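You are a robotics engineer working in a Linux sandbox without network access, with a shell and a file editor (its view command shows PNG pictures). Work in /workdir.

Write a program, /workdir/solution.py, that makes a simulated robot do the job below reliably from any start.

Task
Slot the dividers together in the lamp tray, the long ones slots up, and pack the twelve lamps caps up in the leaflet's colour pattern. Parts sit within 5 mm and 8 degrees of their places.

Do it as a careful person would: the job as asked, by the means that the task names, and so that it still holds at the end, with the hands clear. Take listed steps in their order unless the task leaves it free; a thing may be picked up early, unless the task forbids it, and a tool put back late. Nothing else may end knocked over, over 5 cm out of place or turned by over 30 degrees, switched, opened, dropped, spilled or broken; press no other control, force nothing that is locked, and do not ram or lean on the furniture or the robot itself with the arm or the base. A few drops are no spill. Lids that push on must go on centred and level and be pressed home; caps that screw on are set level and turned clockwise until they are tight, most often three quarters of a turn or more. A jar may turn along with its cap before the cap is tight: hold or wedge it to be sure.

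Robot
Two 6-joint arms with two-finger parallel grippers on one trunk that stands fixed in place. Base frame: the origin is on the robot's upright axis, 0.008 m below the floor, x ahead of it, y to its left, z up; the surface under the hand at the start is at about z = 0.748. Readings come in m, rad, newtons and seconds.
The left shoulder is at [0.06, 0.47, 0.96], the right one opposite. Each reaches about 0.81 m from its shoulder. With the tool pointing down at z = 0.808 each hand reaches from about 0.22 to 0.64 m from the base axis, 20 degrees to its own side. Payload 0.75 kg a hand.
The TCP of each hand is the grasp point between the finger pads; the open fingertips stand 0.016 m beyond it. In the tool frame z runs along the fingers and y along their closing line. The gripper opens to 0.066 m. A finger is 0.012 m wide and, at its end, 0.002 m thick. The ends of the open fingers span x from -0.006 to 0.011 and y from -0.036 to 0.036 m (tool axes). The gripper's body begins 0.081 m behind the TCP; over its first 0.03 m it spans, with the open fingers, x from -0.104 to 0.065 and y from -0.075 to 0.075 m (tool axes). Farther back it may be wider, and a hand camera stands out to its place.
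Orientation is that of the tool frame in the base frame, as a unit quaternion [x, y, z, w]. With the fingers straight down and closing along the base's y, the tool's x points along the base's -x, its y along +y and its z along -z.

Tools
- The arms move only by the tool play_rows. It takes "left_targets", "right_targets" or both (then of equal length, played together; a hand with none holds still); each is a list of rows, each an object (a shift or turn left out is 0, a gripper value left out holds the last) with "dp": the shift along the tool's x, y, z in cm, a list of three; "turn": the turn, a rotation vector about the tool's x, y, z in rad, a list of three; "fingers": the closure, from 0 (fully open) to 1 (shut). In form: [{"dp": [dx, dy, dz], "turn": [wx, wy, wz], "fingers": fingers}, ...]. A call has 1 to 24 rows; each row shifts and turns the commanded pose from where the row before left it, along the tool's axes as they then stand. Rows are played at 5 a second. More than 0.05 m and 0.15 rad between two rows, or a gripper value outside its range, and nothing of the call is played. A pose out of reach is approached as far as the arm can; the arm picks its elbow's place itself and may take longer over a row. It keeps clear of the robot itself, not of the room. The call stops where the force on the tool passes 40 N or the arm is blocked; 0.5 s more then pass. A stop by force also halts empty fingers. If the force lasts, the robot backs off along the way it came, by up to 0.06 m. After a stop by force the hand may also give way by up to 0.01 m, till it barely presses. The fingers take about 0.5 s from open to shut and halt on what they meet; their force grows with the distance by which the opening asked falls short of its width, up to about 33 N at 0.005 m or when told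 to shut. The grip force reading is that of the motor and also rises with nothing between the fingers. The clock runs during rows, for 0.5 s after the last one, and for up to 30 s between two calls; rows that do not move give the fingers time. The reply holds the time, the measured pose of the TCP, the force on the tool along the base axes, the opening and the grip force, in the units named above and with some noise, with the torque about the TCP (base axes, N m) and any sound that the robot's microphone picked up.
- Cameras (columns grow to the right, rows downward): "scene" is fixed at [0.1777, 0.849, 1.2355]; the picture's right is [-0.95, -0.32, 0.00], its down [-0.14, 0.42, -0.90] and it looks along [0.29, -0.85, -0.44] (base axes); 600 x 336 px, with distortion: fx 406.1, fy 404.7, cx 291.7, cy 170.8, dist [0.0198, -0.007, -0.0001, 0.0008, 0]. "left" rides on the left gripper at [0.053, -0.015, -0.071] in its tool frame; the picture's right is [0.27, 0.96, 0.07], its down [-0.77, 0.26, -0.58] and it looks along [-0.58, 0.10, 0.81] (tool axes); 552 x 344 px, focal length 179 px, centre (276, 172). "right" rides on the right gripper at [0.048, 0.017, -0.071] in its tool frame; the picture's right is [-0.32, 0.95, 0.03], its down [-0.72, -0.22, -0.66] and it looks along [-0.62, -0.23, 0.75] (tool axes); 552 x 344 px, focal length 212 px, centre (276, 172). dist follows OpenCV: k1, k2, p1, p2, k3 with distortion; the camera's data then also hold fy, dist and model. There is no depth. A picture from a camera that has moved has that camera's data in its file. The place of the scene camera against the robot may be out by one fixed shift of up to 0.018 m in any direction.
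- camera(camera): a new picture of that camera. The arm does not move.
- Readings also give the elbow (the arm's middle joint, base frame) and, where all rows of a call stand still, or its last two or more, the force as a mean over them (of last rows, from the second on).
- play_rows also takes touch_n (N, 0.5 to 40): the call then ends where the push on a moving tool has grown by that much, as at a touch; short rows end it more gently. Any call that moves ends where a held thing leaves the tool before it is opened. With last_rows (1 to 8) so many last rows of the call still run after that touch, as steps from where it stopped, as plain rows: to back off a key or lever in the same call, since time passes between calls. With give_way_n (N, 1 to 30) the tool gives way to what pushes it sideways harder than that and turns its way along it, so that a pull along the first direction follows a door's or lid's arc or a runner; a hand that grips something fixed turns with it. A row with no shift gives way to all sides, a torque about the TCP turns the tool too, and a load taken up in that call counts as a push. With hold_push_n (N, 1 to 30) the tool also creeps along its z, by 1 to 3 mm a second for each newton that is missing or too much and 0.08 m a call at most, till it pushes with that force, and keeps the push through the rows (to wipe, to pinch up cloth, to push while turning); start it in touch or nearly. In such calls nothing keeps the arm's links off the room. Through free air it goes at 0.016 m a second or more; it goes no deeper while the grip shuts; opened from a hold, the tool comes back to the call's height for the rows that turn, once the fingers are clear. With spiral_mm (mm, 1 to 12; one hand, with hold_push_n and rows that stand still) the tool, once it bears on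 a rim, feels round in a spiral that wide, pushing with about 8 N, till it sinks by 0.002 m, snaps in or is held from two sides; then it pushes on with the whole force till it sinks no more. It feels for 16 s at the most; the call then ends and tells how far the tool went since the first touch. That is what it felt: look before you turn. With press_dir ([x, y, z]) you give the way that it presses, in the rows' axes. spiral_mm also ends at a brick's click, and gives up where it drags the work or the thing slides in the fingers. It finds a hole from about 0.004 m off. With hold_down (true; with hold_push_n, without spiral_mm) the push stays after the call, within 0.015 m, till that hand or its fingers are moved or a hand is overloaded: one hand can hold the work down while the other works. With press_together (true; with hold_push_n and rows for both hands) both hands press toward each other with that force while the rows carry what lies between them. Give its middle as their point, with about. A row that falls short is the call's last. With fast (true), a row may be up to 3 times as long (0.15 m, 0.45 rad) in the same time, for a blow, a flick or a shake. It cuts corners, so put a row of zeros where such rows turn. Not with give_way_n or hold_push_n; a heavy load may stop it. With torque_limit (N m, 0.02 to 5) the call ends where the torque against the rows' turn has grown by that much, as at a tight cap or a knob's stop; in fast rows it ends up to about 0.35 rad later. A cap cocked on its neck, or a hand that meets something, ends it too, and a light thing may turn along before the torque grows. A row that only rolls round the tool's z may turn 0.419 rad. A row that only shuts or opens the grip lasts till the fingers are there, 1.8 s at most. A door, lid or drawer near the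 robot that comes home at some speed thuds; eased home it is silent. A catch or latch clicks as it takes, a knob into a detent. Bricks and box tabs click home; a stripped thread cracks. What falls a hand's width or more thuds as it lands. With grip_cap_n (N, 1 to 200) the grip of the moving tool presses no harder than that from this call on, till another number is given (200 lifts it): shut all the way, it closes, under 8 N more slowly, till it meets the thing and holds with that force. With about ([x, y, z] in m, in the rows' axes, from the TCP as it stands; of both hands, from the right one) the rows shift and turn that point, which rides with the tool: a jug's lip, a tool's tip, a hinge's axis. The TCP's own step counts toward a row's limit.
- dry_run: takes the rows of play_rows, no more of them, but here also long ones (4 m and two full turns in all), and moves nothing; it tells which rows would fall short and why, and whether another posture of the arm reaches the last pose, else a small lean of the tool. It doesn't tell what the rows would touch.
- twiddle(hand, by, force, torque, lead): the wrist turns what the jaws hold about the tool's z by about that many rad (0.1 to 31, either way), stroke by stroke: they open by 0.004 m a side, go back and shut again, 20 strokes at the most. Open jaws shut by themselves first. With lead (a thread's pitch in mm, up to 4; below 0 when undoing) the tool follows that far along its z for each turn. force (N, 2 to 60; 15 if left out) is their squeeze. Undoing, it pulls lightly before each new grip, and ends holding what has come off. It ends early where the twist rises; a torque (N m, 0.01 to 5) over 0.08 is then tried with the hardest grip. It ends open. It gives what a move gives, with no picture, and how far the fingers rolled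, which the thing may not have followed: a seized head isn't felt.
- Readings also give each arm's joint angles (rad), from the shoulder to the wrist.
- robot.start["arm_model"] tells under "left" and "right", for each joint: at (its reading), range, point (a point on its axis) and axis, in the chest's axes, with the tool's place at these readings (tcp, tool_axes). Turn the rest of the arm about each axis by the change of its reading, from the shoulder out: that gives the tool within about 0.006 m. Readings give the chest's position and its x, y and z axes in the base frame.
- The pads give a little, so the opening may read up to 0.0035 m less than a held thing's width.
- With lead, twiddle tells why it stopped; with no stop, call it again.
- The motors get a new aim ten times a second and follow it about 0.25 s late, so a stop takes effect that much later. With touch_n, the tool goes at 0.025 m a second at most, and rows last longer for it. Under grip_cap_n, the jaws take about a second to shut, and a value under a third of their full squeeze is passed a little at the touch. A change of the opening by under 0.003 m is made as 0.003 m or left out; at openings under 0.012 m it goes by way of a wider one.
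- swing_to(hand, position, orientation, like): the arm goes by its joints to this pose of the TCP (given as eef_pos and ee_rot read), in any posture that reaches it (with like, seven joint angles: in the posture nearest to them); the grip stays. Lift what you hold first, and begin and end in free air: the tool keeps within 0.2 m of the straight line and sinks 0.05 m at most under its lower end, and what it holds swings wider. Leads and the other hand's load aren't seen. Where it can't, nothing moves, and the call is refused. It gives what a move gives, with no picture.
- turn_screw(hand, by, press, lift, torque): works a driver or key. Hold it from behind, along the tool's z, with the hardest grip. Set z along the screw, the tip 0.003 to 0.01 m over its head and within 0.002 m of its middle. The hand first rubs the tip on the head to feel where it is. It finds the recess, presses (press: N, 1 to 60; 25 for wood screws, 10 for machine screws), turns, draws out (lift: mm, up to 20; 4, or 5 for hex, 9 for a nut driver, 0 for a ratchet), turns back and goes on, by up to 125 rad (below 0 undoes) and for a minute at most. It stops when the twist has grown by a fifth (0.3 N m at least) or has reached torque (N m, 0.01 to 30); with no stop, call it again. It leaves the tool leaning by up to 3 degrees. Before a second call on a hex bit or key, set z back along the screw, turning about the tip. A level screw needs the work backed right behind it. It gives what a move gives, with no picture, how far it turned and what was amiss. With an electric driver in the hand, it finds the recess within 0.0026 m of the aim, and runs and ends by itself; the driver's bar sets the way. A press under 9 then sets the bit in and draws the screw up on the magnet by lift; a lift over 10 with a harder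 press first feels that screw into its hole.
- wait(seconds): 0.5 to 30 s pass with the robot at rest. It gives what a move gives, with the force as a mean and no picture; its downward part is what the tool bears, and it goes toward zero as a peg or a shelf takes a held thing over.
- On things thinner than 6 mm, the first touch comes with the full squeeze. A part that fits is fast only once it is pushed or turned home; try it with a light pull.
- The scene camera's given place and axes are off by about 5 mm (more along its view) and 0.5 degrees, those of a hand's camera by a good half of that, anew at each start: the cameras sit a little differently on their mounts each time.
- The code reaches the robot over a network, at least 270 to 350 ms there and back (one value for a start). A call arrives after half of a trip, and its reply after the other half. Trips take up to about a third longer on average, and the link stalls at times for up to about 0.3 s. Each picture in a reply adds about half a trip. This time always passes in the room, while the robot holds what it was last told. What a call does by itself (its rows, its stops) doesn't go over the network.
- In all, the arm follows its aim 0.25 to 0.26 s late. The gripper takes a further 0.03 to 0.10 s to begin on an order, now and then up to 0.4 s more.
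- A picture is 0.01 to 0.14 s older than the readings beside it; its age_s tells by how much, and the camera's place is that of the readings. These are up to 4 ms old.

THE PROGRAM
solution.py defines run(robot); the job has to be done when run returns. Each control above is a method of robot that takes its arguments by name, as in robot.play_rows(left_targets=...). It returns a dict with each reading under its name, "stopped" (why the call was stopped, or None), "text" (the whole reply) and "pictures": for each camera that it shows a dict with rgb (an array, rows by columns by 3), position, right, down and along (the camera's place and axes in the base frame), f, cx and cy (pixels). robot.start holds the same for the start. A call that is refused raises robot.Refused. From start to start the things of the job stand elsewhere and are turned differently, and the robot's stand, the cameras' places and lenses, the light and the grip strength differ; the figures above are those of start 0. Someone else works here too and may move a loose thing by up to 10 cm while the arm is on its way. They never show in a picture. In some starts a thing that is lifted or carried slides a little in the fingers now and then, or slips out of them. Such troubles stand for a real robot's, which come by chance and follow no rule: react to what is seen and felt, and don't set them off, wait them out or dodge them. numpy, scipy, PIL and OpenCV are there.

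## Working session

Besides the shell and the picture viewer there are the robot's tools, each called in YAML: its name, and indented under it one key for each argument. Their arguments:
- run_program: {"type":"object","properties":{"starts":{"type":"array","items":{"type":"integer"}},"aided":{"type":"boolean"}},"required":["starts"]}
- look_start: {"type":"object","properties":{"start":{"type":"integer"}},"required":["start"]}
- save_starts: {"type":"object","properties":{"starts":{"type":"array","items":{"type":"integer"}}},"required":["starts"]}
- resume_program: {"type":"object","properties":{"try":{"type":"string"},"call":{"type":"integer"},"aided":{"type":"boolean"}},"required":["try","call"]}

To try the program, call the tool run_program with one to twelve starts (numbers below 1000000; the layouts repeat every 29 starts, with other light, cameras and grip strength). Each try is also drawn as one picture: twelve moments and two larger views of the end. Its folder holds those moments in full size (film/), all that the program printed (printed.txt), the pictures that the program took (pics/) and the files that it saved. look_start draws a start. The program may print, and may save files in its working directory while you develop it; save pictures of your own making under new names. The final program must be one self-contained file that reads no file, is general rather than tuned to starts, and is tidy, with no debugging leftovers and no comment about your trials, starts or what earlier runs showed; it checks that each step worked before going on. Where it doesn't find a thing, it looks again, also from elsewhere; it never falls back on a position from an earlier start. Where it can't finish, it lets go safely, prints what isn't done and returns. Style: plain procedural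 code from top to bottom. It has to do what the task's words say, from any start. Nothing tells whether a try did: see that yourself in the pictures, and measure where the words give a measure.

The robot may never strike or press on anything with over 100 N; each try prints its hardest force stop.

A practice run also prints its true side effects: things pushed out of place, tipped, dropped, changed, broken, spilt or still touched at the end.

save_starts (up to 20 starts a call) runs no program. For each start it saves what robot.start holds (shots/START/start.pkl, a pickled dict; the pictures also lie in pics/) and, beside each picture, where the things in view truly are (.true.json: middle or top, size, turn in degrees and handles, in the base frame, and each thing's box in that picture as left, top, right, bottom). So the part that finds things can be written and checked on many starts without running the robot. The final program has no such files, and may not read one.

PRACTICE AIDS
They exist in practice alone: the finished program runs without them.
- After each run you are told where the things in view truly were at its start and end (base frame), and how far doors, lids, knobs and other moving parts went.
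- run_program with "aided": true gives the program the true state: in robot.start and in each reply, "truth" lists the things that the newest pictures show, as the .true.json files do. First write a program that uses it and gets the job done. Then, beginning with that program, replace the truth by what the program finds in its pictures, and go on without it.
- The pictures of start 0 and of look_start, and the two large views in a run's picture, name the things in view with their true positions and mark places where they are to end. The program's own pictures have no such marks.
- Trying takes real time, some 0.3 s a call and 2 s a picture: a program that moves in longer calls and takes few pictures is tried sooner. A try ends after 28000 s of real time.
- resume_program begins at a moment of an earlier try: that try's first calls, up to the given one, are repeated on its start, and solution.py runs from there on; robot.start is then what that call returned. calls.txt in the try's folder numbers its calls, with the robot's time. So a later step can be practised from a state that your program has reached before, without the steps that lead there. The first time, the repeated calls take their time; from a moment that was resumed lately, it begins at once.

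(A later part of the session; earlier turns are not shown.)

```bash
cd /workdir/dev; cat src/60_find.py src/80_look.py src/90_main.py; cat tsurvey.py
```

```text
# ---------------------------------------------------------------- finding things in a picture

AREA = np.array([[0.1, -0.78], [0.88, 0.78]])  # the part of the table that is searched


def from_above(view, image, height, cell):
    """An image of the view laid onto a level, rows along x and columns along y, and where it is valid."""
    xs, ys = (np.arange(low, high, cell) for low, high in AREA.T)
    points = np.stack(np.broadcast_arrays(xs[:, None], ys, height), axis=-1)
    pixels, depths = project(view, points)
    steep = norm(points - view.pose[:3, 3]) < 2.2 * (view.pose[2, 3] - height)
    valid = in_picture(view, pixels, depths) & (values_at(view.fingers, pixels, 1) == 0) & steep
    return values_at(image, pixels), np.float32(valid)


def peaks(scores, size, least, most):
    """The indices of the highest local maxima."""
    found = np.argwhere((scores == ndimage.maximum_filter(scores, size, mode="wrap")) & (scores > least))
    return found[np.argsort(-scores[tuple(found.T)])][:most]


def unexplained(job, view, kinds, part=slice(None)):
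    """A mask that leaves out the known things of these kinds and the leaflet."""
    mask = np.ones(view.grey.shape, np.uint8)
    shapes = [surface_points(job, thing.kind, pose_of(job, thing))[part] for thing in present(job, *kinds)]
    for points in shapes + ([leaflet_points(job, job.leaflet, LEAFLET_GRID)] if job.leaflet is not None else []):
        pixels, depths = project(view, points)
        if (depths > 0.03).sum() > 2:
            cv2.fillConvexPoly(mask, cv2.convexHull(np.int32(pixels[depths > 0.03])), 0)
    return np.float32(cv2.erode(mask, np.ones((5, 5))))


def colour_spots(job, view):
    """Lamp-sized patches of colour that no known lamp accounts for: colour and pixel."""
    height, cell = job.state[TABLE] + 30 * MM, 4 * MM
    tints, valid = from_above(view, view.colours * unexplained(job, view, ["lamp"])[..., None], height, cell)
    spots = []
    for colour, tint in zip(COLOURS, tints.transpose(2, 0, 1) * valid):
        scores = cv2.GaussianBlur(tint, (0, 0), 3.5) - cv2.GaussianBlur(tint, (0, 0), 14)
        spots += [(scores[tuple(index)], colour, project(view, np.r_[AREA[0] + cell * index, height])[0])
                  for index in peaks(scores, 7, 0.15, 8)]
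    return [spot[1:] for spot in sorted(spots, key=lambda spot: -spot[0])]


def lamp_likeness(job, view, colour, middles, axes):
    """A quick score for lamps with their bodies at these points: coloured there, not around it, and a pale neck."""
    across = unit(np.cross(axes, middles - view.pose[:3, 3]))
    along = unit(np.cross(middles - view.pose[:3, 3], across))
    slope = np.abs((axes * unit(middles - view.pose[:3, 3])).sum(1))[:, None]

    def pixels(*places):
        offsets = [up * axes + side * across + end * slope * along for up, side, end in places]
        return project(view, middles[:, None] + MM * job.state[SCALE] * np.stack(offsets, axis=1))[0]

    tint = np.ascontiguousarray(view.colours[..., COLOURS.index(colour)])
    pale = np.clip(view.grey / 90 - 0.5, 0, 1) * (1 - view.colours.max(2))
    body = pixels(*product((-20, 0, 20), (-18, 18), (0,)), (-24, 0, -17))
    around = pixels(*product((-20, 0, 20), (-28, 28), (0,)), (-34, 0, -24), (50, 0, 0), (65, 0, 0))
    neck = pixels((34, -14, 0), (34, 14, 0), (40, -11, -6), (40, 11, -6), (40, 0, -12))
    return values_at(tint, body).mean(1) - 0.7 * values_at(tint, around).mean(1) + 0.4 * values_at(pale, neck).mean(1)


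def lamp_trials(job, view, lamp, pixel):
    """Trials of a lamp at a spot of colour: standing, and then lying or leaning."""
    scale, table, number = job.state[SCALE], job.state[TABLE], 1500
    in_tray = not job.tray.lost and over_tray(job, on_level(view, pixel, table + 55 * MM))
    for standing in (True, False) if job.pattern else (True,):
        axes = np.tile(Z, (number, 1))
        heights = np.full((number, 1), (29 * MM + in_tray * TRAY_INSIDE[2]) * scale)
        if not standing:
            raised = job.random.random((number, 1)) < (0.9 if in_tray else 0.25)
            axes = unit(job.random.normal(size=(number, 3)) * np.where(raised, 1, [1, 1, 0]))
            heights = (LAMP_RADIUS + raised * job.random.uniform(0, 0.075, (number, 1))) * scale
        middles = on_level(view, pixel, table + heights) + job.random.normal(size=(number, 3)) * [0.012, 0.012, 0]
        scores = lamp_likeness(job, view, lamp.colour, middles, axes)
        for best in np.argsort(-scores)[:1 if standing else 4]:
            if scores[best] > (0.3 if in_tray else 0.55):
                pose = rigid(middles[best] - 29 * MM * scale * axes[best],
                             unit(np.cross(Z, axes[best])) * np.arccos(axes[best, 2]))
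                spread = sliding(0, 0) if standing else adjoint(rigid(29 * MM * Z)) @ sliding(0.01, 0, 0.01, 0.25)
                yield trial(job, view, lamp, pose, "tray" if in_tray else "table", spread, sighted=True)


def rim_guesses(job, view, kind, mask):
    """Poses of the tray or of a standing divider whose top edges lie on thin bright lines."""
    scale, cell, angles = job.state[SCALE], 2.5 * MM, np.arange(0, 180, 3)
    foot = job.state[TABLE] + (0 if kind == "tray" else 4 * MM)
    height = foot + scale * (TRAY[2] if kind == "tray" else DIVIDER_HEIGHT)
    image, valid = from_above(view, np.dstack([np.log(view.grey + 10), mask]), height, cell)
    image[..., 1] = cv2.erode(valid, np.ones((5, 5))) * (image[..., 1] > 0.5)
    rows, columns = valid.shape
    side = int(np.hypot(rows, columns))
    scores = []
    for angle in angles:
        turn = cv2.getRotationMatrix2D((columns / 2, rows / 2), 90 - int(angle), 1)
        turn[:, 2] += (side - columns) / 2, (side - rows) / 2
        light, usable = cv2.split(cv2.blur(cv2.warpAffine(image, turn, (side, side)), (5, 1)))
        steps = [np.clip((light - np.roll(light, shift, 0)) / 0.25, -1, 1) for shift in (-2, 2)]
        ridge = np.maximum(np.minimum(*steps), 0) * usable
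        if kind == "tray":
            half, width = np.int32(np.round((TRAY[:2] - 3 * MM) * scale / cell))
            ends = [np.clip((light - np.roll(light, shift, 1)) / 0.25, -1, 1) for shift in (-4, 4)]
            sides = cv2.dilate(cv2.blur(sum(steps) * usable, (2 * half - 9, 1)), np.ones((7, 1)))
            ends = cv2.dilate(cv2.blur(sum(ends) * usable, (1, 2 * width - 9)), np.ones((1, 9)))
            score = sum(np.roll(sides, a * width, 0) + np.roll(ends, a * half, 1) for a in (-1, 1)) / 8
            score = cv2.blur(score, (5, 5))
        else:
            half = round(HALF_LENGTH[kind] * scale / cell)
            ridge = cv2.GaussianBlur(cv2.dilate(ridge, np.ones((3, 1))), (1, 3), 0)
            beyond = cv2.blur(ridge, (9, 1))
            score = cv2.blur(ridge, (2 * half + 1, 1)) - 0.3 * sum(np.roll(beyond, a * (half + 7), 1) for a in (-1, 1))
        scores.append(cv2.warpAffine(score, turn, (columns, rows), flags=cv2.WARP_INVERSE_MAP | cv2.INTER_LINEAR))
    return [rigid(np.r_[AREA[0] + cell * index[1:], foot], np.radians(angles[index[0]]) * Z)
            for index in peaks(np.array(scores), (7, 13, 13), 0.4 if kind == "tray" else 0.5, 8)]


def shows_whole(job, view, kind, pose):
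    """Whether enough of a cardboard part's top shows to tell its length."""
    top = SURFACES[kind][SURFACES[kind][:, 2] == SURFACES[kind][:, 2].max()] * [1.25 if kind == "short" else 1, 1, 1.05]
    shown = unhidden(job, view, apply(pose, top * job.state[SCALE]))
    return shown.mean() > 0.45 and (kind == "tray" or shown[[0, -1]].all())


def missing(job, *kinds):
    return [thing for thing in job.things if thing.lost and (not kinds or thing.kind in kinds)]


def discover(job, view):
    """Seeks the lost things in a view: where they last were, and then anywhere."""
    for thing in missing(job):
        if thing.sightings > 2:
            rate(job, view, thing)
            middle = middle_of(job, thing)
            taken = any(norm(middle_of(job, other) - middle) < 0.02 for other in present(job, thing.kind))
            if thing.shown >= PLAIN and thing.support >= 0.7 and not taken:
                thing.lost, thing.misses = False, 0
    for colour, pixel in colour_spots(job, view) if missing(job, "lamp") else ():
        lamps = [lamp for lamp in missing(job, "lamp") if lamp.colour == colour or not job.pattern]
        if lamps and values_at(unexplained(job, view, ["lamp"], slice(96)), pixel[None])[0] > 0.5:
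            lamp = max(lamps, key=lambda lamp: (lamp.colour == colour, -lamp.sightings))
            lamp.colour = colour
            adopt(job, view, lamp_trials(job, view, lamp, pixel), 0.75)
    for kind in BOXES:
        if missing(job, kind) and (kind == "tray" or not job.tray.lost):
            spread = sliding(0, 0.05) if kind == "tray" else sliding(0, 0.03, 3 * MM, 0.02)
            for pose in rim_guesses(job, view, kind, unexplained(job, view, ["tray"])):
                clear = all(np.abs(apply(inverse(pose), pose_of(job, other)[:3, 3])[:2] / [0.1, 0.02]).max() > 1
                            for other in present(job, "long", "short") if other.carrier == "table")
                if missing(job, kind) and clear and shows_whole(job, view, kind, pose):
                    adopt(job, view, [trial(job, view, missing(job, kind)[0], pose, "table", spread, True)], 0.72)
# ---------------------------------------------------------------- looking around

SIGHT = 0.25  # the angle between the tool's z and the middle of what the camera sees past the fingertips
SURVEY = (  # for the left hand: the point looked at, heading, angle from straight down, distance
    (0.44, 0.02, -0.6, 0.4, 0.42), (0.34, 0.28, 0.0, 0.2, 0.42), (0.56, 0.44, 0.2, 0.45, 0.42),
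    (0.60, 0.12, -0.2, 0.65, 0.45), (0.46, 0.16, -1.3, 0.5, 0.38), (0.36, 0.38, -2.2, 0.3, 0.34))


def look(job, hand):
    view = new_view(job, hand, job.robot.camera(camera=hand)["pictures"][hand])
    if track(job, view):
        discover(job, view)
    return view


def viewing_pose(job, hand, point, heading, slant, distance):
    tool = rigid(turn=heading * Z) @ rigid(turn=(np.pi + SIGHT - slant) * Y)
    sight = apply(tool, np.array([-np.sin(SIGHT), 0, np.cos(SIGHT)]))
    return shifted(tool, point - distance * sight - apply(tool, job.mount[hand][:3, 3]))


def look_at(job, hand, point, heading, slant, distance, reserved=()):
    """Looks at a point from about this direction and distance. None where the hand has no room for that."""
    load, points = held_by(job, hand), moving_points(job, hand)
    room = room_of(job, [load]) + arm_solids(job, OTHER[hand]) + list(reserved)
    changes = product((0, -0.4, 0.4, -0.8, 0.8), (0, 0.15, 0.3, 0.45, 0.6, -0.15, -0.3), (0, 0.05, 0.1, -0.05))
    for turn, lean, back in sorted(changes, key=lambda change: norm(np.multiply(change, (1, 1.5, 6)))):
        pose = viewing_pose(job, hand, point, heading + turn, slant + lean, distance + back)
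        if (norm(wrist_of(job, hand, pose)) < STRETCH - 0.015 and reaches(job, hand, pose)
                and lift_needed(job, pose, points) < 0 and (job.leaflet is not None or pose[0, 3] < 0.56)
                and clearance(room, apply(pose, points)) >= ROOMY):
            travel(job, hand, pose, None if load else FULL_OPENING)
            return look(job, hand)
    return None


def inspect(job, point, hand=None, swerve=0.0, slant=0.25, distance=0.3):
    """Looks at a point from above, with the nearer hand unless one is named."""
    hand = hand or HANDS[int(point[1] < 0)]
    park(job, OTHER[hand])
    return look_at(job, hand, point, bearing(job, hand, point) + swerve, slant, distance)


def search(job):
    """Looks from ever new places until each thing has been seen twice: where it or its like was, and anywhere."""
    for tries in range(30):
        doubtful = [thing for thing in job.things if thing.lost or thing.sightings < 2]
        if not doubtful:
            return
        thing = doubtful[tries % len(doubtful)]
        leads = [thing] if thing.sightings or not thing.lost else present(job, thing.kind)
        place = job.random.uniform([0.22, -0.62], [0.72, 0.62])
        if leads and (tries < 4 or tries % 3 == 0):
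            place = middle_of(job, leads[job.random.integers(len(leads))])[:2]
            place += thing.lost * min(0.03 * tries, 0.1) * job.random.normal(size=2)
        inspect(job, np.r_[place, job.state[TABLE] + 0.04], swerve=job.random.uniform(-0.9, 0.9), distance=0.36)
    job.searches += 1


def study_leaflet(job):
    """Finds the leaflet and reads its pattern until two pictures agree."""
    views, readings = [], []
    for tries in range(12):
        if job.leaflet is None:
            point = np.array([0.68, (-1) ** (tries + 1) * (0.12, 0.3, 0.02)[tries // 2 % 3], job.state[TABLE]])
            views += filter(None, [inspect(job, point, swerve=0.3 * np.sign(point[1]), slant=0.75, distance=0.48)])
            job.leaflet = fit_leaflet(job, views) if len(views) > 1 else None
            continue
        x, y, yaw, width = job.leaflet
        board = rigid([x, y, job.state[TABLE]], yaw * Z) @ rigid(turn=(np.pi / 2 - SLANT) * Y)
        job.fixtures = [solid(width * np.array([[[0, -0.5, 0], [0.3, 0.5, 0.707]]]), board)]
        drawing = leaflet_points(job, job.leaflet, DRAWN_LAMPS).mean(0)
        view = inspect(job, drawing, swerve=job.random.uniform(-0.3, 0.3), slant=job.random.uniform(0.5, 0.8))
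        pattern = view and read_pattern(job, view)
        if pattern and pattern in readings:
            return pattern
        readings.append(pattern)
    job.leaflet, job.fixtures = None, []
    raise Setback("the leaflet's pattern couldn't be read")


def survey(job):
    """Finds the things, the racks under the dividers and the pattern, and learns the errors of both arms."""
    for hand in HANDS:
        park(job, OTHER[hand])
        for x, y, heading, slant, distance in SURVEY:
            look_at(job, hand, np.array([x, SIDE[hand] * y, job.state[TABLE]]), SIDE[hand] * heading, slant, distance)
    search(job)
    if missing(job):
        raise Setback("not found: " + ", ".join(thing.kind for thing in missing(job)))
    job.pattern = study_leaflet(job)
    if job.tray.local[0, 1] < 0:
        rest_on(job, job.tray, "table", sliding(0.5 * MM, 0.005), pose_of(job, job.tray) @ rigid(turn=np.pi * Z))
    job.fixtures += [solid(RACK, pose_of(job, divider)) for divider in present(job, "long", "short")]
    points = np.vstack([surface_points(job, thing.kind, pose_of(job, thing)) for thing in present(job, *BOXES)]
                       + [middle_of(job, lamp) for lamp in present(job, "lamp")])
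    job.ground = cv2.convexHull(np.float32(points[:, :2] / MM))
# ---------------------------------------------------------------- the job

MOST_STEPS, MOST_SEARCHES = 80, 3


def clear_hands(job):
    """Lifts the hands above the things, and notes what has dropped out of them."""
    for hand in HANDS:
        thing = held_by(job, hand)
        if thing and not has_hold(job, hand):
            rest_on(job, thing, "table", sliding(MM, 0.01))
            thing.lost = True
        if held_by(job, hand) is None and job.reading[hand + "_finger_force"] > 3:
            set_fingers(job, hand, min(job.reading[hand + "_opening"] + 14 * MM, FULL_OPENING))
        rise(job, hand)


def set_down(job, thing):
    """Lets go of a thing as it is held, low over the freest part of the table."""
    hand, room = thing.carrier, room_of(job, [thing])
    tool, points = tool_pose(job, hand), moving_points(job, hand)
    offset = np.r_[middle_of(job, thing)[:2], apply(tool, points)[:, 2].min() - 2 * MM]
    poses = [shifted(tool, spot[:3, 3] - offset) for spot in free_spots(job, room)]
    park(job, OTHER[hand])
    travel(job, hand, max(poses, key=lambda pose: (reaches(job, hand, pose), clearance(room[1:], apply(pose, points)))))
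    set_fingers(job, hand, opening_for(thing.kind, inverse(thing.local), TAKING))
    rest_on(job, thing, "table", sliding(MM, 0.01))
    thing.lost = True
    rise(job, hand)


def look_over(job):
    """Looks at the full tray with both hands. A lamp that both plainly miss counts as lost."""
    for thing in job.things:
        thing.misses = 0
    for hand in HANDS:
        inspect(job, middle_of(job, job.tray), hand)
    for lamp in present(job, "lamp"):
        if lamp.misses >= 2:
            lamp.lost, lamp.seat = True, None


def next_step(job):
    """Does what the scene asks for next. False when nothing more can be done."""
    clear_hands(job)
    if job.pattern is None:
        survey(job)
    load = held_by(job, "left") or held_by(job, "right")
    if missing(job) and job.searches < MOST_SEARCHES and (load is None or job.tray.lost):
        search(job)
    if job.tray.lost:
        return job.searches < MOST_SEARCHES
    note_seated(job)
    if not empty_seats(job):
        look_over(job)
        return bool(empty_seats(job))
    move = plan_held(job, load) if load else plan_next(job)
    if move:
        carry(job, move)
    elif job.failed:
        job.failed.clear()
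    elif load:
        set_down(job, load)
    else:
        return roll_closer(job)
    return True


def finish(job):
    """Lets go of anything still held and takes both hands away."""
    clear_hands(job)
    for hand in HANDS:
        if held_by(job, hand):
            set_down(job, held_by(job, hand))
        park(job, hand)


def run(robot):
    job = new_job(robot)
    for _ in range(MOST_STEPS):
        try:
            if not next_step(job):
                break
        except (Setback, robot.Refused) as setback:
            print("Setback:", setback)
            if job.pattern is None and job.searches >= MOST_SEARCHES:
                break
    for _ in range(3):
        try:
            finish(job)
            break
        except (Setback, robot.Refused) as setback:
            print("Setback:", setback)
    if job.pattern is None or job.tray.lost:
        print("Not done: the tray, its parts or the pattern weren't found.")
    elif empty_seats(job):
        print("Not done. Not in place:", ", ".join(name_of(seat) for seat in empty_seats(job)))
    else:
        print("Done: the dividers are slotted together and the lamps stand in the leaflet's pattern.")
from dbg import *
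import sys
def run_one(name,verbose=False,upto=17):
    L=log(name); job=new_job(SimpleNamespace(start=L[0][2])); P=pics(L); t0=time.time(); hist=[]; ims=[]; views=[]
    for i,p in list(enumerate(P))[1:upto]:
        setread(job,p['read']); v=new_view(job,p['cam'],p); ok=track(job,v)
        if i>2 and ok: discover(job,v)
        if i>2: hist.append(''.join('%x'%len(present(job,k)) for k in('tray','long','short','lamp'))+('' if ok else '!'))
        if verbose and i>2: ims.append(overlay(job,v,1))
    T=L[0][2].get('truth') or truth(int(name.split('start')[1])%29); E=[]
    for t in T:
        c=[x for x in present(job,kind_of(t['name'])) if x.colour in(None,t['name'].split()[0])]
        E.append(min(((middle_of(job,x)-t['centre']) for x in c),key=norm,default=np.ones(3)))
    E=np.array(E)*1e3; A=np.c_[np.ones(len(T)),[t['centre'][:2] for t in T]]; R=E-A@np.linalg.lstsq(A,E,rcond=None)[0]
    print(name,'%.0fs'%(time.time()-t0),' '.join(hist),'| mean',E.mean(0),'res %.1f'%norm(R).max(),'scale %.3f/%.3f'%(job.state[0],max(t['size'][0] for t in T)/.221),'min sight',min(t.sightings for t in job.things))
    if verbose: montage('a.png',ims,3,1)
    return job,P
if __name__=='__main__':
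    for n in sys.argv[1:]: run_one(n.strip('/').split('/')[-1],len(sys.argv)==2)
```

```bash
cd /workdir/dev; cat src/30_filter.py src/40_track.py
```

```text
# ---------------------------------------------------------------- what is known of the scene

def new_job(robot):
    """All that the program knows. Every thing starts as lost."""
    start = robot.start
    doubt = np.r_[0.06, 0.012, ARM_DOUBT, ARM_DOUBT]
    things = [SimpleNamespace(kind=kind, colour=None, carrier="table", local=np.eye(4), lost=True, sightings=0,
                              misses=0, support=0.0, shown=0.0, seat=None, block=slice(first, first + 6))
              for kind, first in zip(KINDS, len(doubt) + 6 * np.arange(len(KINDS)))]
    doubt = np.r_[doubt, np.full(6 * len(things), MM)]
    job = SimpleNamespace(robot=robot, reading=start, read={}, aim={}, shoulder={}, mount={}, adrift=set(HANDS),
                          lead={hand: LEAD.copy() for hand in HANDS}, random=np.random.default_rng(0),
                          state=np.r_[1.0, ROUGH_TABLE, np.zeros(len(doubt) - 2)], doubt=np.diag(doubt ** 2),
                          things=things, tray=things[0], fixtures=[], leaflet=None, pattern=None, ground=None,
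                          target=None, failed=[], searches=0)
    for hand in HANDS:
        model = start["arm_model"][hand]
        job.shoulder[hand] = np.add(start["chest position"], model["point"][1])
        turn = Rotation.from_matrix(np.transpose(model["tool_axes"])).as_rotvec()
        job.read[hand] = rigid(start[hand + "_eef_pos"], turn)
        job.aim[hand] = read_joints(job, hand)
        job.mount[hand] = inverse(job.read[hand]) @ given_camera(start["pictures"][hand])
    return job


def given_camera(picture):
    axes = np.column_stack([picture["right"], picture["down"], picture["along"]])
    return rigid(picture["position"], Rotation.from_matrix(axes).as_rotvec())


def mount_pose(job, hand):
    return nudged(np.eye(4), job.state[BLOCKS[hand]["mount"]]) @ job.mount[hand]


def carrier_pose(job, carrier):
    """The pose of what a thing rests on or is held by: the table, the tray or a hand."""
    if carrier == "table":
        return rigid(job.state[TABLE] * Z)
    return pose_of(job, job.tray) if carrier == "tray" else tool_pose(job, carrier)


def pose_of(job, thing):
    return carrier_pose(job, thing.carrier) @ thing.local


def carrier_motion(job, carrier):
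    """How a carrier moves with each value of the state."""
    if carrier == "tray":
        return thing_motion(job, job.tray)
    motion = np.zeros((6, len(job.state)))
    if carrier == "table":
        motion[2, TABLE] = 1
        return motion
    frames = true_frames(job, carrier, read_joints(job, carrier))
    motion[:, BLOCKS[carrier]["base"]] = adjoint(shoulder_pose(job, carrier))
    motion[:, BLOCKS[carrier]["joints"]] = np.column_stack(
        [adjoint(frame)[:, axis] for frame, axis in zip(frames, (5, 4, 4, 5, 4, 5))])
    motion[:, BLOCKS[carrier]["shake"]] = adjoint(frames[-1])
    return motion


def thing_motion(job, thing):
    motion = carrier_motion(job, thing.carrier)
    motion[:, thing.block] = adjoint(pose_of(job, thing))
    return motion


def forget(job, block, spread):
    """Starts a block of the state afresh. The columns of spread are its independent likely errors."""
    job.state[block] = job.doubt[block, :] = job.doubt[:, block] = 0
    loosen(job, block, spread)


def loosen(job, block, spread):
    job.doubt[block, block] += spread @ spread.T + 1e-10 * np.eye(len(spread))


def sliding(shift, turn, lift=0.0, tip=0.0):
    """The spread of a pose that is free to slide and turn on its underside."""
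    return np.diag([shift, shift, lift, tip, tip, turn])


def slipping(thing, shift, turn):
    """The spread of a held thing that is free to slide and turn between the pads."""
    across = 0.4 if thing.kind == "lamp" else 0.1
    spread = np.diag([shift, 0.1 * shift, shift, across * turn, turn, across * turn])
    return adjoint(inverse(thing.local) @ rigid(PAD)) @ spread


def rest_on(job, thing, carrier, spread, pose=None):
    """Notes that a thing now goes with this carrier."""
    pose = pose_of(job, thing) if pose is None else pose
    thing.local = inverse(carrier_pose(job, carrier)) @ pose
    thing.carrier, thing.lost, thing.misses = carrier, False, 0
    forget(job, thing.block, spread)


def correct(job, change):
    job.state += change
    for thing in job.things:
        thing.local = nudged(thing.local, job.state[thing.block])
        job.state[thing.block] = 0


def snapshot(job):
    return job.state.copy(), job.doubt.copy(), [dict(vars(thing)) for thing in job.things]


def restore(job, saved):
    job.state, job.doubt = saved[0].copy(), saved[1].copy()
    for thing, values in zip(job.things, saved[2]):
        vars(thing).update(values)


def middle_of(job, thing):
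    height = {"lamp": LAMP_HEIGHT, "tray": TRAY[2]}.get(thing.kind, DIVIDER_HEIGHT)
    return apply(pose_of(job, thing), height / 2 * job.state[SCALE] * Z)


def present(job, *kinds):
    return [thing for thing in job.things if not thing.lost and (not kinds or thing.kind in kinds)]


def held_by(job, hand):
    return next((thing for thing in present(job) if thing.carrier == hand), None)
# ---------------------------------------------------------------- fitting the shapes to a picture

PLAIN = 12  # so many marks of a thing have to show for a verdict on it
SUPPORTED = 0.6  # and this share of them has to lie on edges
TABLE_GRID = np.array(list(product(np.arange(0.24, 0.66, 0.015), np.arange(-0.51, 0.52, 0.015))))


def new_view(job, hand, picture):
    """A hand camera's picture with the channels in which edges are sought."""
    job.read[hand] = given_camera(picture) @ inverse(job.mount[hand])
    rgb = np.float32(picture["rgb"])
    smooth = cv2.GaussianBlur(rgb, (0, 0), 0.6)
    red, green, blue = smooth.transpose(2, 0, 1)
    weights = np.float32([0.35, 0.5, 0.15])
    light = cv2.GaussianBlur(255 * (rgb / 255) ** 2.2 @ weights, (0, 0), 0.6)
    view = SimpleNamespace(
        hand=hand, rgb=smooth, grey=smooth @ weights, focal=picture["f"], size=np.array(rgb.shape[1::-1]),
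        centre=np.array([picture["cx"], picture["cy"]]) - 0.5, opening=job.reading[hand + "_opening"],
        squeezing=job.reading[hand + "_finger_force"] > 1, screens=arm_solids(job, OTHER[hand]) + job.fixtures[:1],
        channels=np.dstack([light, red - np.maximum(green, blue), np.minimum(red, green) - blue,
                            blue - (red + green) / 2]))
    view.colours = np.clip(view.channels[..., 1:] / (view.grey[..., None] + 8) * 5 - 1.7, 0, 1)
    place_view(job, view)
    pixels, depths = project(view, np.insert(TABLE_GRID, 2, job.state[TABLE], axis=1))
    greys = values_at(view.grey, pixels)[in_picture(view, pixels, depths) & (values_at(view.fingers, pixels) == 0)]
    view.card = 1.75 * np.percentile(np.r_[greys, [80] * 10], 40)  # Cardboard that faces up is brighter than this.
    return view


def place_view(job, view):
    """Brings the view's pose and its mask of the fingers up to date with the state."""
    tool = tool_pose(job, view.hand)
    view.pose = tool @ mount_pose(job, view.hand)
    mask = np.zeros(view.grey.shape, np.uint8)
    for side in (-1, 1):
        corners = np.array([[[x, side * (view.opening / 2 + y), z] for x in (low, high) for y in (0, thickness)]
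                            for z, low, high, thickness in FINGER_SECTIONS])
        pixels = np.int32(np.round(project(view, apply(tool, corners))[0]))
        for near, far in zip(pixels, pixels[1:]):
            cv2.fillConvexPoly(mask, cv2.convexHull(np.vstack([near, far])), 1)
    view.fingers = cv2.dilate(mask, np.ones((7, 7)))


def project(view, points):
    """The pixels and depths of points in the world."""
    local = (points - view.pose[:3, 3]) @ view.pose[:3, :3]
    return local[..., :2] / np.maximum(local[..., 2:], MM) * view.focal + view.centre, local[..., 2]


def rays_of(view, pixels):
    flat = (np.asarray(pixels, float) - view.centre) / view.focal
    return unit(np.insert(flat, 2, 1, axis=-1) @ view.pose[:3, :3].T)


def on_level(view, pixels, height):
    """Where the rays of these pixels come down to a height."""
    rays = rays_of(view, pixels)
    return view.pose[:3, 3] + rays * (height - view.pose[2, 3]) / np.minimum(rays[..., 2:], -0.01)


def values_at(image, pixels, outside=0):
    grid = np.float32(pixels).reshape(len(pixels), -1, 2)
    smooth = cv2.INTER_NEAREST if image.dtype == np.uint8 else cv2.INTER_CUBIC
    values = cv2.remap(image, grid, None, smooth, borderValue=outside)
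    return values.reshape(pixels.shape[:-1] + image.shape[2:])


def in_picture(view, pixels, depths):
    return (depths > 0.02) & (pixels > 4).all(-1) & (pixels < view.size - 5).all(-1)


def edge_marks(view, edges, pose, scale):
    """Marks some pixels apart along the edges in the picture: point, pixel, normal, kind."""
    points = apply(pose, edges[:, :3] * scale)
    pixels, depths = project(view, points)
    along = 10 * (project(view, points + 0.1 * edges[:, 3:6] @ pose[:3, :3].T)[0] - pixels)
    toward = project(view, points + MM * unit(edges[:, 6:9]) @ pose[:3, :3].T)[0] - pixels
    normals = unit(along[:, ::-1] * [1, -1])
    normals *= np.where((normals * toward).sum(1) < 0, -1, 1)[:, None]
    shown = in_picture(view, pixels, depths)
    spaced = np.diff(np.floor(np.cumsum(norm(along) * shown) / 3), prepend=0) > 0
    return np.c_[points, pixels, normals, edges[:, 9]][shown & spaced]


def unhidden(job, view, points, owner=None):
    """Which points show in the view: not behind the fingers, the other arm, the leaflet or a thing."""
    pixels, depths = project(view, points)
    shown = in_picture(view, pixels, depths)
    if not shown.any():
        return shown
    shown &= values_at(view.fingers, pixels, 1) == 0
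    eye, scale = view.pose[:3, 3], job.state[SCALE]
    for screen in view.screens:
        shown &= ~behind_boxes(screen.boxes, apply(screen.back, eye), apply(screen.back, points), 3 * MM)
    carriers = {carrier: carrier_pose(job, carrier) for carrier in {thing.carrier for thing in present(job)}}
    for thing in present(job):
        back = inverse(carriers[thing.carrier] @ thing.local)
        shown &= ~hidden_by(thing.kind, apply(back, eye) / scale, apply(back, points) / scale, thing is owner)
    return shown


def thing_marks(job, view, thing):
    pose, scale = pose_of(job, thing), job.state[SCALE]
    eye = apply(inverse(pose), view.pose[:3, 3]) / scale
    edges = lamp_edges(thing.colour, eye) if thing.kind == "lamp" else card_edges(thing.kind, eye, pose[2, :3])
    marks = edge_marks(view, edges[norm(edges[:, :3] - eye) > 0.05], pose, scale)
    if len(marks) and thing.carrier in HANDS:  # A bright edge doesn't show against other cardboard.
        inside, outside = (values_at(view.grey, marks[:, 3:5] + side * marks[:, 5:7]) for side in (1.5, -1.5))
        marks = marks[(marks[:, 7] != BRIGHT) | (outside < np.maximum(0.93 * inside, view.card))]
    return marks[unhidden(job, view, marks[:, :3], thing)]


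def finger_marks(job, view):
    edges = finger_edges(view.opening, mount_pose(job, view.hand)[:3, 3])
    return edge_marks(view, edges, tool_pose(job, view.hand), 1.0)


def edge_peaks(view, marks, reach, masked=True):
    """Along each mark's normal, at half-pixel steps: where an edge of its kind peaks, and how clearly."""
    steps = np.arange(-reach - 1, reach + 1.1, 0.5)
    normals, kinds = marks[:, None, 5:7], marks[:, 7].astype(int)
    pixels = marks[:, None, 3:5] + steps[:, None] * normals
    tangents = normals[..., ::-1] * [1, -1]
    profiles = sum(values_at(view.channels, pixels + k * tangents) for k in (-1, 0, 1)) / 3
    level = np.where(kinds[:, None] > 0, 0.1 * values_at(view.grey, pixels) + 3, 0.17 * profiles[..., 0] + 1.7)
    profiles = profiles[np.arange(len(marks)), :, np.maximum(kinds, 0)]
    slopes = profiles[:, 2:] - profiles[:, :-2]
    slopes[kinds == EITHER] = np.abs(slopes[kinds == EITHER])
    before, here, after = slopes[:, :-2], slopes[:, 1:-1], slopes[:, 2:]
    usable = (pixels[:, 2:-2] > 3).all(-1) & (pixels[:, 2:-2] < view.size - 4).all(-1)
    if masked:
        usable &= values_at(view.fingers, pixels[:, 2:-2], 1) == 0
    clearness = np.clip(here / np.maximum(level[:, 2:-2], 1) - 0.3, 0, 1) * (usable & (here > before) & (here >= after))
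    fine = 0.25 * np.clip((before - after) / np.minimum(before - 2 * here + after, -1e-6), -1, 1)
    return steps[2:-2] + fine, clearness


def nearest_edges(view, marks, reach, masked=True):
    offsets, clearness = edge_peaks(view, marks, reach, masked)
    best = np.arange(len(marks)), np.argmax(clearness * np.exp(-np.square(offsets / reach)), axis=1)
    return offsets[best], clearness[best]


def mark_trust(marks):
    return np.where(marks[:, 7] == EITHER, 0.3, 1.0)


def support_of(view, marks, least=0.1):
    """The share of the marks that lie on an edge of their kind."""
    if len(marks) == 0:
        return 0.0
    offsets, clearness = nearest_edges(view, marks, 2)
    tolerance = np.maximum(0.6 * MM * view.focal / norm(marks[:, :3] - view.pose[:3, 3]), 1)
    return np.average((np.abs(offsets) < tolerance) & (clearness > least), weights=mark_trust(marks))


def mark_slopes(view, marks):
    """By how many pixels each mark moves along its normal for a small motion about the world's origin."""
    local = (marks[:, :3] - view.pose[:3, 3]) @ view.pose[:3, :3]
    normals = marks[:, 5:7]
    slopes = view.focal / local[:, 2:] * np.c_[normals, -(normals * local[:, :2]).sum(1) / local[:, 2]]
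    slopes = slopes @ view.pose[:3, :3].T
    return np.c_[slopes, np.cross(marks[:, :3], slopes)]


def state_slopes(job, view, thing, marks):
    """By how many pixels each mark of a thing (None: the fingers) moves with each value of the state."""
    blocks = BLOCKS[view.hand]
    motion = np.zeros((6, len(job.state)))
    if thing is not None:
        motion = thing_motion(job, thing) - carrier_motion(job, view.hand)
    motion[:, blocks["mount"]] -= adjoint(tool_pose(job, view.hand))
    moving = mark_slopes(view, marks)
    slopes = moving @ motion
    if thing is not None:
        slopes[:, SCALE] = (moving[:, :3] * (marks[:, :3] - pose_of(job, thing)[:3, 3])).sum(1) / job.state[SCALE]
    slopes[:, blocks["bloom"]] = -1.0 * np.c_[marks[:, 7] == BRIGHT, marks[:, 7] > 0]
    return slopes


def best_draw(job, view, marks, slopes, masked=True):
    """Searches, coarse to fine, for the unit-normal draw whose motion lays the most marks on edges."""
    width = np.percentile(norm(slopes), 80)
    reach = int(np.clip(3.5 * width, 4, 60))
    clearness = edge_peaks(view, marks, reach, masked)[1] * mark_trust(marks)[:, None]
    count, rows = slopes.shape[1], np.arange(len(marks))[:, None]
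    draws = np.vstack([np.zeros(count), 1.2 * job.random.normal(size=(300 * count, count))])
    blur = np.clip(width / 3, 0.9, 6)
    while True:
        lags = np.arange(-int(5 * blur), int(5 * blur) + 1) / 2
        gain = np.exp(ndimage.grey_dilation(np.log(clearness + 1e-4), structure=-0.5 * (lags[None] / blur) ** 2))
        gain[:, [0, -1]] = 0
        columns = np.clip(np.round(2 * (slopes @ draws.T + reach)).astype(int), 0, 4 * reach)
        best = draws[np.argsort(0.7 * np.square(draws).sum(1) - gain[rows, columns].sum(0))[:20]]
        if blur < 1:
            return best[0]
        scatter = np.linalg.cholesky(np.linalg.inv(4 * np.eye(count) + 3 * slopes.T @ slopes / len(marks) / blur ** 2))
        draws = np.vstack([best, np.repeat(best, 6 * count, axis=0)])
        draws[20:] += job.random.normal(size=draws[20:].shape) @ scatter.T
        blur *= 0.72


def robust_fit(slopes, offsets, weights, tolerance, pull):
    """Least squares with a unit prior centred on pull, in which stray marks count for little."""
    draw = np.zeros(slopes.shape[1])
    for _ in range(4):
        trusted = weights / (1 + np.square((offsets - slopes @ draw) / tolerance))
        information = np.eye(len(draw)) + slopes.T @ (slopes * trusted[:, None])
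        draw = np.linalg.solve(information, slopes.T @ (trusted * offsets) + pull)
    return draw, information


def end_support(job, view, divider):
    """How well the picture bears out that a divider's top edge runs up to its ends and no farther."""
    pose, scale, least = pose_of(job, divider), job.state[SCALE], 1.0
    for end, (near, far) in product((-1, 1), ((-3, -18), (4, 18), (18, 36))):
        tip = np.array([end * HALF_LENGTH[divider.kind], 0, DIVIDER_HEIGHT])
        edges = [crease(corner + end * near * MM * X, corner + end * far * MM * X, unit(tip - corner), 0 * Z)[:, :10]
                 for corner in (tip - HALF_CARD * Y, tip + HALF_CARD * Y)]
        marks = edge_marks(view, np.vstack(edges), pose, scale)
        marks = marks[unhidden(job, view, marks[:, :3], divider)]
        if len(marks) >= 3:
            least = min(least, 1 - support_of(view, marks, 0.95) if near > 0 else support_of(view, marks, 0.6))
    return least


def rate(job, view, thing):
    """Notes how much of a thing should show in the view, and how well the picture bears that out."""
    marks = thing_marks(job, view, thing)
    thing.support, thing.shown = support_of(view, marks), mark_trust(marks).sum()
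    rims = marks[marks[:, 7] > 0]
    if len(rims):
        tint = values_at(view.colours, rims[:, 3:5] + 3 * rims[:, 5:7])[:, COLOURS.index(thing.colour)]
        thing.support *= min(1, 0.3 + 2 * tint.mean())
    elif thing.kind == "lamp":
        thing.shown = min(thing.shown, PLAIN - 1)
    elif thing.kind in HALF_LENGTH and thing.carrier == "table" and len(marks):
        thing.support = min(thing.support, 0.3 + end_support(job, view, thing))
    bright = marks[marks[:, 7] == BRIGHT]
    if len(bright) and thing.carrier == "table":
        lit = values_at(view.grey, bright[:, 3:5] + bright[:, 5:7]) > view.card
        thing.support *= min(1, 0.45 + 1.5 * lit.mean())


def is_seen(thing):
    """Whether the last view showed the thing plainly where it is thought to be."""
    return not thing.lost and thing.shown >= PLAIN and thing.support >= SUPPORTED


def pull_in(job, view, things):
    """While the camera's pose is uncertain by pixels, searches widely for it. None stands for the fingers."""
    groups = [(thing, finger_marks(job, view) if thing is None else thing_marks(job, view, thing)) for thing in things]
    groups = [(thing, marks) for thing, marks in groups if len(marks)]
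    total = sum(len(marks) for _, marks in groups)
    change = np.zeros(len(job.state))
    if total >= 30:
        root = np.linalg.cholesky(job.doubt)
        stride = 1 + total // 400
        marks = np.vstack([marks for _, marks in groups])[::stride]
        slopes = np.vstack([state_slopes(job, view, *group) for group in groups])[::stride] @ root
        sizes, ways = np.linalg.eigh(slopes.T @ slopes / len(marks) + np.eye(len(root)))
        ways = ways.T[sizes > 1.36][-7:]
        if len(ways):
            change = root @ ways.T @ best_draw(job, view, marks, slopes @ ways.T, things[0] is not None)
            correct(job, change)
            place_view(job, view)
    return change


def absorb(job, view, things, change):
    """The filter's update with these things' edges. Change: what the search has moved the state by."""
    root = np.linalg.cholesky(job.doubt)
    moved = np.linalg.solve(root, change)
    information = np.eye(len(root))
    bloom = BLOCKS[view.hand]["bloom"]
    for reach in (4, 2.5, 1.5):
        rows = []
        for thing in things:
            marks = finger_marks(job, view) if thing is None else thing_marks(job, view, thing)
            if len(marks):
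                slopes = state_slopes(job, view, thing, marks)
                offsets, clearness = nearest_edges(view, marks, reach, thing is not None)
                weights = clearness * mark_trust(marks) * (0.1 if thing is None else 1.0)
                rows.append(np.c_[offsets - slopes[:, bloom] @ job.state[bloom], weights, slopes @ root])
        if rows:
            rows = np.vstack(rows)
            draw, information = robust_fit(rows[:, 2:], rows[:, 0], rows[:, 1], reach / 3, -moved)
            moved += draw
            correct(job, root @ draw)
            place_view(job, view)
    half = np.linalg.solve(np.linalg.cholesky(information), root.T)
    job.doubt = half.T @ half


def fit(job, view, things):
    absorb(job, view, things, pull_in(job, view, things))


def trial(job, view, thing, pose, carrier, spread, sighted=False):
    """Fits a thing afresh from a pose. Gives the support and the resulting state, and leaves the state as it was.

    Sighted: the pose comes from this view, so it tells where the thing is in the picture and not on the table.
    """
    before = snapshot(job)
    rest_on(job, thing, carrier, spread, pose)
    if sighted:
        thing.sightings = 0
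        loosen(job, thing.block, np.vstack([0.1 * pose[:2, :3].T, np.zeros((3, 2))]))
        middle = middle_of(job, thing)
        pixel, depth = project(view, middle)
        slopes = state_slopes(job, view, thing, np.c_[[np.r_[middle, pixel]] * 2, np.eye(2), [EITHER] * 2])
        gain = job.doubt @ slopes.T
        job.doubt -= gain @ np.linalg.solve(slopes @ gain + np.eye(2) * (7 * MM * view.focal / depth) ** 2, gain.T)
    fit(job, view, [thing] + [other for other in present(job) if thing is job.tray and other.carrier == "tray"])
    rate(job, view, thing)
    result = thing.support * (thing.shown >= PLAIN), snapshot(job)
    restore(job, before)
    place_view(job, view)
    return result


def adopt(job, view, trials, least):
    """Takes over the best of these trials if it has this much support."""
    best = 0, None
    for result in trials:
        best = max(best, result, key=lambda entry: entry[0])
        if best[0] > 0.88:
            break
    if best[0] >= least:
        restore(job, best[1])
        place_view(job, view)
    return best[0] >= least


def is_edge_on(job, view, thing):
    """Whether this is a held divider that shows too little of its face to tell how it has slid."""
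    facing = abs(unit(middle_of(job, thing) - view.pose[:3, 3]) @ pose_of(job, thing)[:3, 1])
    return thing.carrier in HANDS and thing.kind != "lamp" and (thing.carrier == view.hand or facing < 0.35)


def follow_up(job, view, thing):
    """Seeks a thing that fits badly close to where it was."""
    if thing.carrier in HANDS:
        spreads = [slipping(thing, 3 * MM, 0.06), slipping(thing, 7 * MM, 0.25)]
    elif thing is job.tray:
        spreads = [sliding(3 * MM, 0.03), sliding(12 * MM, 0.1)]
    else:
        spreads = [sliding(4 * MM, 0.04, MM, 0.02), sliding(9 * MM, 0.1, 5 * MM, 0.1)]
    pose = pose_of(job, thing)
    adopt(job, view, (trial(job, view, thing, pose, thing.carrier, spread) for spread in spreads),
          max(SUPPORTED + 0.05, thing.support + 0.15))


def sight_doubt(job, view):
    """By how many pixels the uncertain pose of the camera moves the things that it should show."""
    doubts = []
    for thing in present(job):
        marks = thing_marks(job, view, thing)
        if len(marks) and thing.carrier not in HANDS:
            slopes = state_slopes(job, view, thing, marks)
            doubts.append(np.sqrt((slopes @ job.doubt * slopes).sum(1).mean()))
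    return min(doubts, default=0.0)


def track(job, view):
    """Brings the state up to date with a view, follows things that were nudged and notes those that are gone.

    False where the view couldn't be matched to what is known.
    """
    for hand in HANDS:
        forget(job, BLOCKS[hand]["shake"], np.diag(ARM_DOUBT[18:24]))
        loosen(job, BLOCKS[hand]["joints"], 1e-4 * np.eye(6))
    for thing in present(job):
        slips = thing.carrier in HANDS and not is_edge_on(job, view, thing)
        loosen(job, thing.block, slipping(thing, MM, 0.015) if slips else sliding(0.2 * MM, 0.002))
    place_view(job, view)
    if not view.squeezing and view.opening > 2 * MM:
        fit(job, view, [None])
    before, unsure = snapshot(job), job.pattern is None and sight_doubt(job, view) > 1.5
    absorb(job, view, present(job), pull_in(job, view, [thing for thing in present(job) if thing.carrier not in HANDS]))
    for thing in present(job):
        rate(job, view, thing)
    if unsure and sum(thing.shown * (thing.support - 0.55) for thing in present(job)) < 8:
        restore(job, before)
        place_view(job, view)
        return False
    for thing in present(job):
        if thing.carrier == "tray":
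            rate(job, view, thing)
            if job.tray.misses:
                continue
        enough = 0.3 if is_edge_on(job, view, thing) else 0.72
        if thing.shown >= PLAIN and thing.support < enough and thing.seat is None:
            follow_up(job, view, thing)
        if is_seen(thing):
            thing.sightings, thing.misses = thing.sightings + 1, 0
        elif thing.shown >= (4 if thing is job.tray else 1.5) * PLAIN and thing.support < 0.4:
            thing.misses += 1 if thing.support > 0.2 or thing.carrier == "tray" else 2
            thing.lost = thing.misses >= 2 and thing.carrier not in HANDS and thing.seat is None
    return True
```

```bash
cd /workdir/dev; cat dbg.py x_log.py build.py; cat ../runs/024_start127/pics/025_right.json; head -30 ../runs/024_start127/calls.txt | cut -c1-250
```

```text
import os; os.environ['OMP_NUM_THREADS']=os.environ['OPENBLAS_NUM_THREADS']='1'
from common import *
import build,time
open('/workdir/dev/sol_.py','w').write(build.source())
import sol_
from sol_ import *
np.set_printoptions(suppress=True,linewidth=220,precision=2)
def overlay(job,view,z=3,things=None):
    im=cv2.resize(np.uint8(np.clip(view.rgb,0,255)),None,fx=z,fy=z,interpolation=cv2.INTER_CUBIC)
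    for t in (present(job)+[None] if things is None else things):
        m=finger_marks(job,view) if t is None else thing_marks(job,view,t)
        if not len(m): continue
        d,w=nearest_edges(view,m,2,t is not None)
        for r,a,b in zip(m,d,w): cv2.circle(im,tuple(np.int32(np.round(((r[3:5]+.5)*z-.5)*16))),12,((0,255,0) if r[7]>=0 else (0,255,255)) if b>0.1 and abs(a)<1 else (255,0,255),-1,cv2.LINE_AA,4)
    return im
def kind_of(n): return 'tray' if 'tray' in n else 'lamp' if 'lamp' in n else n.split()[0]
def setread(job,r):
    job.reading=r
    for h in HANDS: job.read[h]=read_pose(job,h)
import pickle as _pickle, time as _time, traceback as _tb
np.set_printoptions(suppress=True, linewidth=200, precision=1)
_N = [0, 0.0]; _OUT = open('out.txt', 'w'); _LOGF = open('log.pkl', 'wb'); _JOB = []; _CUR = [None, None]; _print = print
def dbg(*a):
    _print('[%d %.0f]' % (_N[0], _JOB[0].reading['time'] if _JOB else 0), *a, file=_OUT, flush=True)
def print(*a): _print('[%d]' % _N[0], *a); dbg('PRINT', *a)
class _Log:
    def __init__(s, robot): s.r = robot; s.start = robot.start; s.Refused = robot.Refused; _pickle.dump(('start', {}, robot.start), _LOGF)
    def __getattr__(s, n):
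        def f(**k):
            t = _time.time(); r = getattr(s.r, n)(**k); _N[0] += 1; _N[1] += _time.time() - t; e = dict(r)
            if n == 'camera':
                e['job'] = _pickle.dumps({a: b for a, b in vars(_JOB[0]).items() if a != 'robot'}); _CUR[1] = r.get('truth')
                e['pictures'] = {c: dict(p, rgb=cv2.imencode('.png', p['rgb'])[1]) for c, p in r['pictures'].items()}
            _pickle.dump((n, k, e), _LOGF); _LOGF.flush()
            snd = [(key, r[key]) for key in r if 'sound' in key or 'heard' in key]
            if r.get('stopped') or snd: dbg('   !!', r['stopped'], snd)
            return r
        return f
_new_job = new_job
def new_job(robot):
    _JOB.append(_new_job(robot)); return _JOB[0]
_settle = settle
def settle(job, hand, goal, points, level, upward):
    n = _N[0]; e0 = (apply(goal, points) - apply(tool_pose(job, hand), points)).mean(0) * 1e3
    _settle(job, hand, goal, points, level, upward)
    if _N[0] > n: dbg('   settle', _N[0] - n, e0, '->', (apply(goal, points) - apply(tool_pose(job, hand), points)).mean(0) * 1e3)
def _kind(n): return 'tray' if 'tray' in n else 'lamp' if 'lamp' in n else n.split()[0]
_look = look
def look(job, hand):
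    was = [t.lost for t in job.things]; t0 = _time.process_time(); view = _look(job, hand); th = _CUR[0]
    msg = ['  look', hand[0], _tb.extract_stack()[-2].name, '%.1fs' % (_time.process_time() - t0), 'o%.1f' % (view.opening * 1e3), 'tray %.2f/%d' % (job.tray.support, job.tray.shown)]
    if th is None: msg.append(''.join('%x' % len(present(job, k)) for k in ('tray', 'long', 'short', 'lamp')))
    else:
        P = pose_of(job, th); c = middle_of(job, th); G = inverse(tool_pose(job, th.carrier if th.carrier in HANDS else hand)) @ P
        msg += ['it %.2f/%d' % (th.support, th.shown), 'tilt %.1f' % np.degrees(np.arccos(min(1, P[2, 2]))), 'pad', apply(inverse(G), PAD) * 1e3, 'ang %.1f' % np.degrees(np.arctan2(G[0, 2], -G[2, 2]))]
        if _CUR[1]:
            T = min(_CUR[1], key=lambda t: norm(np.array(t['centre']) - c) + (_kind(t['name']) != th.kind)); msg += ['| true', (T['centre'] - c) * 1e3, T['tilt']]
    msg += ['%s#%d %s' % (t.kind, i, 'LOST' if t.lost else 'found') for i, t in enumerate(job.things) if t.lost != was[i] and job.pattern]
    msg += ['low#%d %.2f/%d' % (i, t.support, t.shown) for i, t in enumerate(job.things) if not t.lost and t.shown >= PLAIN and t.support < SUPPORTED]
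    dbg(*msg); return view
_carry = carry
def carry(job, move):
    _CUR[0] = move.thing
    dbg('MOVE', name_of(move.thing), '#%d' % [t is move.thing for t in job.things].index(True), move.hand, 'swap' if move.swap else '', 'margin %.1f' % (move.margin * 1e3), 'tilt %.0f' % (np.degrees(np.arccos(min(1, -move.put[2, 2]))) * np.sign(-move.put[2, 0])), 'held' if move.take is None else move.take[:3, 3] * 1e3, move.put[:3, 3] * 1e3)
    _carry(job, move)
    dbg('END', min((np.array(misfit(job, move.thing, s.pose)) * [1e3, 1e3, 57.3] for s in seats_of(job) if s.kind == move.thing.kind), key=norm), 'tray', job.tray.local[:2, 3] * 1e3, 'empty', len(empty_seats(job)))
_slide = slide_to
def slide_to(job, hand, goal, stride=12 * MM, free=True):
    _slide(job, hand, goal, stride, free)
    if not free:
        f = feet_of(job, held_by(job, hand)) if held_by(job, hand) else PAD[None]
        dbg('   down', (apply(tool_pose(job, hand), f) - apply(goal, f)).mean(0) * 1e3, 'F', np.array(job.reading[hand + '_contact_force']))
_run = run
def run(robot):
    t = _time.time()
    try: _run(_Log(robot))
    except Exception: dbg(_tb.format_exc()); raise
    finally: dbg('wall %.0f, in calls %.0f' % (_time.time() - t, _N[1]))
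import glob,sys
def source(extra=()):
    return '\n\n'.join(open(f).read() for f in sorted(glob.glob('/workdir/dev/src/*.py'))+['/workdir/dev/'+e for e in extra])
if __name__=='__main__':
    open('/workdir/solution.py','w').write(source(sys.argv[1:]))
{"position": [0.3041, -0.1126, 1.1201], "right": [-0.3091, 0.9454, 0.103], "down": [0.6727, 0.1408, 0.7265], "along": [0.6722, 0.2939, -0.6795], "f": 211.6, "cx": 276.0, "cy": 172.0, "age_s": 0.139}1 1.0 s swing_to
2 4.0 s play_rows
3 5.1 s swing_to
4 7.5 s play_rows
5 7.8 s camera
6 18.8 s play_rows
7 19.1 s camera
8 26.7 s play_rows
9 27.1 s camera
10 32.5 s play_rows
11 32.9 s camera
12 38.9 s play_rows
13 39.4 s camera
14 45.0 s play_rows
15 45.4 s camera
16 52.4 s play_rows
17 56.1 s play_rows
18 56.5 s camera
19 62.4 s play_rows
20 62.8 s camera
21 68.3 s play_rows
22 68.8 s camera
23 74.3 s play_rows
24 74.8 s camera
25 80.6 s play_rows
26 81.0 s camera
27 86.9 s play_rows
28 87.4 s camera
29 93.5 s play_rows
30 94.0 s camera
```

```bash
cd /workdir/dev; python3 build.py x_log.py; cat common.py; python3 - <<'E'
import cv2,glob,numpy as np
fs=sorted(glob.glob('/workdir/runs/024_start127/pics/*_right.png'))[1:10]
ims=[cv2.imread(f) for f in fs]
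for f,i in zip(fs,ims): cv2.putText(i,f[-13:-10],(5,20),0,.6,(0,255,255),2)
cv2.imwrite('/workdir/view/a.png',np.vstack([np.hstack(ims[i:i+3]) for i in (0,3,6)]))
E
```

```text
import pickle, json, glob, numpy as np, cv2
def load(s): return pickle.load(open(f'/workdir/shots/{s}/start.pkl','rb'))
def truth(s):
    T={}
    for f in glob.glob(f'/workdir/shots/{s}/pics/*.true.json'):
        for t in json.load(open(f))['things']:
            T[(t['name'],tuple(t.get('centre',t.get('top',[]))))]=t
    return [T[k] for k in sorted(T)]
def save(name,rgb,z=1):
    if z!=1: rgb=cv2.resize(rgb,None,fx=z,fy=z,interpolation=cv2.INTER_CUBIC)
    cv2.imwrite('/workdir/view/'+name,rgb[...,::-1] if rgb.ndim==3 else rgb)
def log(run):
    f=glob.glob(f'/workdir/runs/{run:03d}_*/log.pkl') if isinstance(run,int) else glob.glob(f'/workdir/runs/{run}/log.pkl')
    F=open(f[0],'rb'); L=[]
    while True:
        try: L.append(pickle.load(F))
        except Exception: break
    return L[0] if isinstance(L[0],list) else L
def pics(L):
    out=[];last=None
    for i,(n,k,r) in enumerate(L):
        if 'left_eef_pos' in r: last=r
        for c,p in r.get('pictures',{}).items():
            p=dict(p); p['cam']=c; p['read']=last; p['call']=i; p['job']=r.get('job'); p['truth']=r.get('truth'); out.append(p)
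            if p['rgb'].ndim<3: p['rgb']=cv2.imdecode(p['rgb'],1)
    return out
def montage(name,ims,cols=3,z=1):
    H=max(i.shape[0] for i in ims);W=max(i.shape[1] for i in ims)
    ims=[np.pad(i,((0,H-i.shape[0]),(0,W-i.shape[1]),(0,0))) for i in ims]
    while len(ims)%cols: ims.append(np.zeros_like(ims[0]))
    save(name,np.vstack([np.hstack(ims[i:i+cols]) for i in range(0,len(ims),cols)]),z)
```

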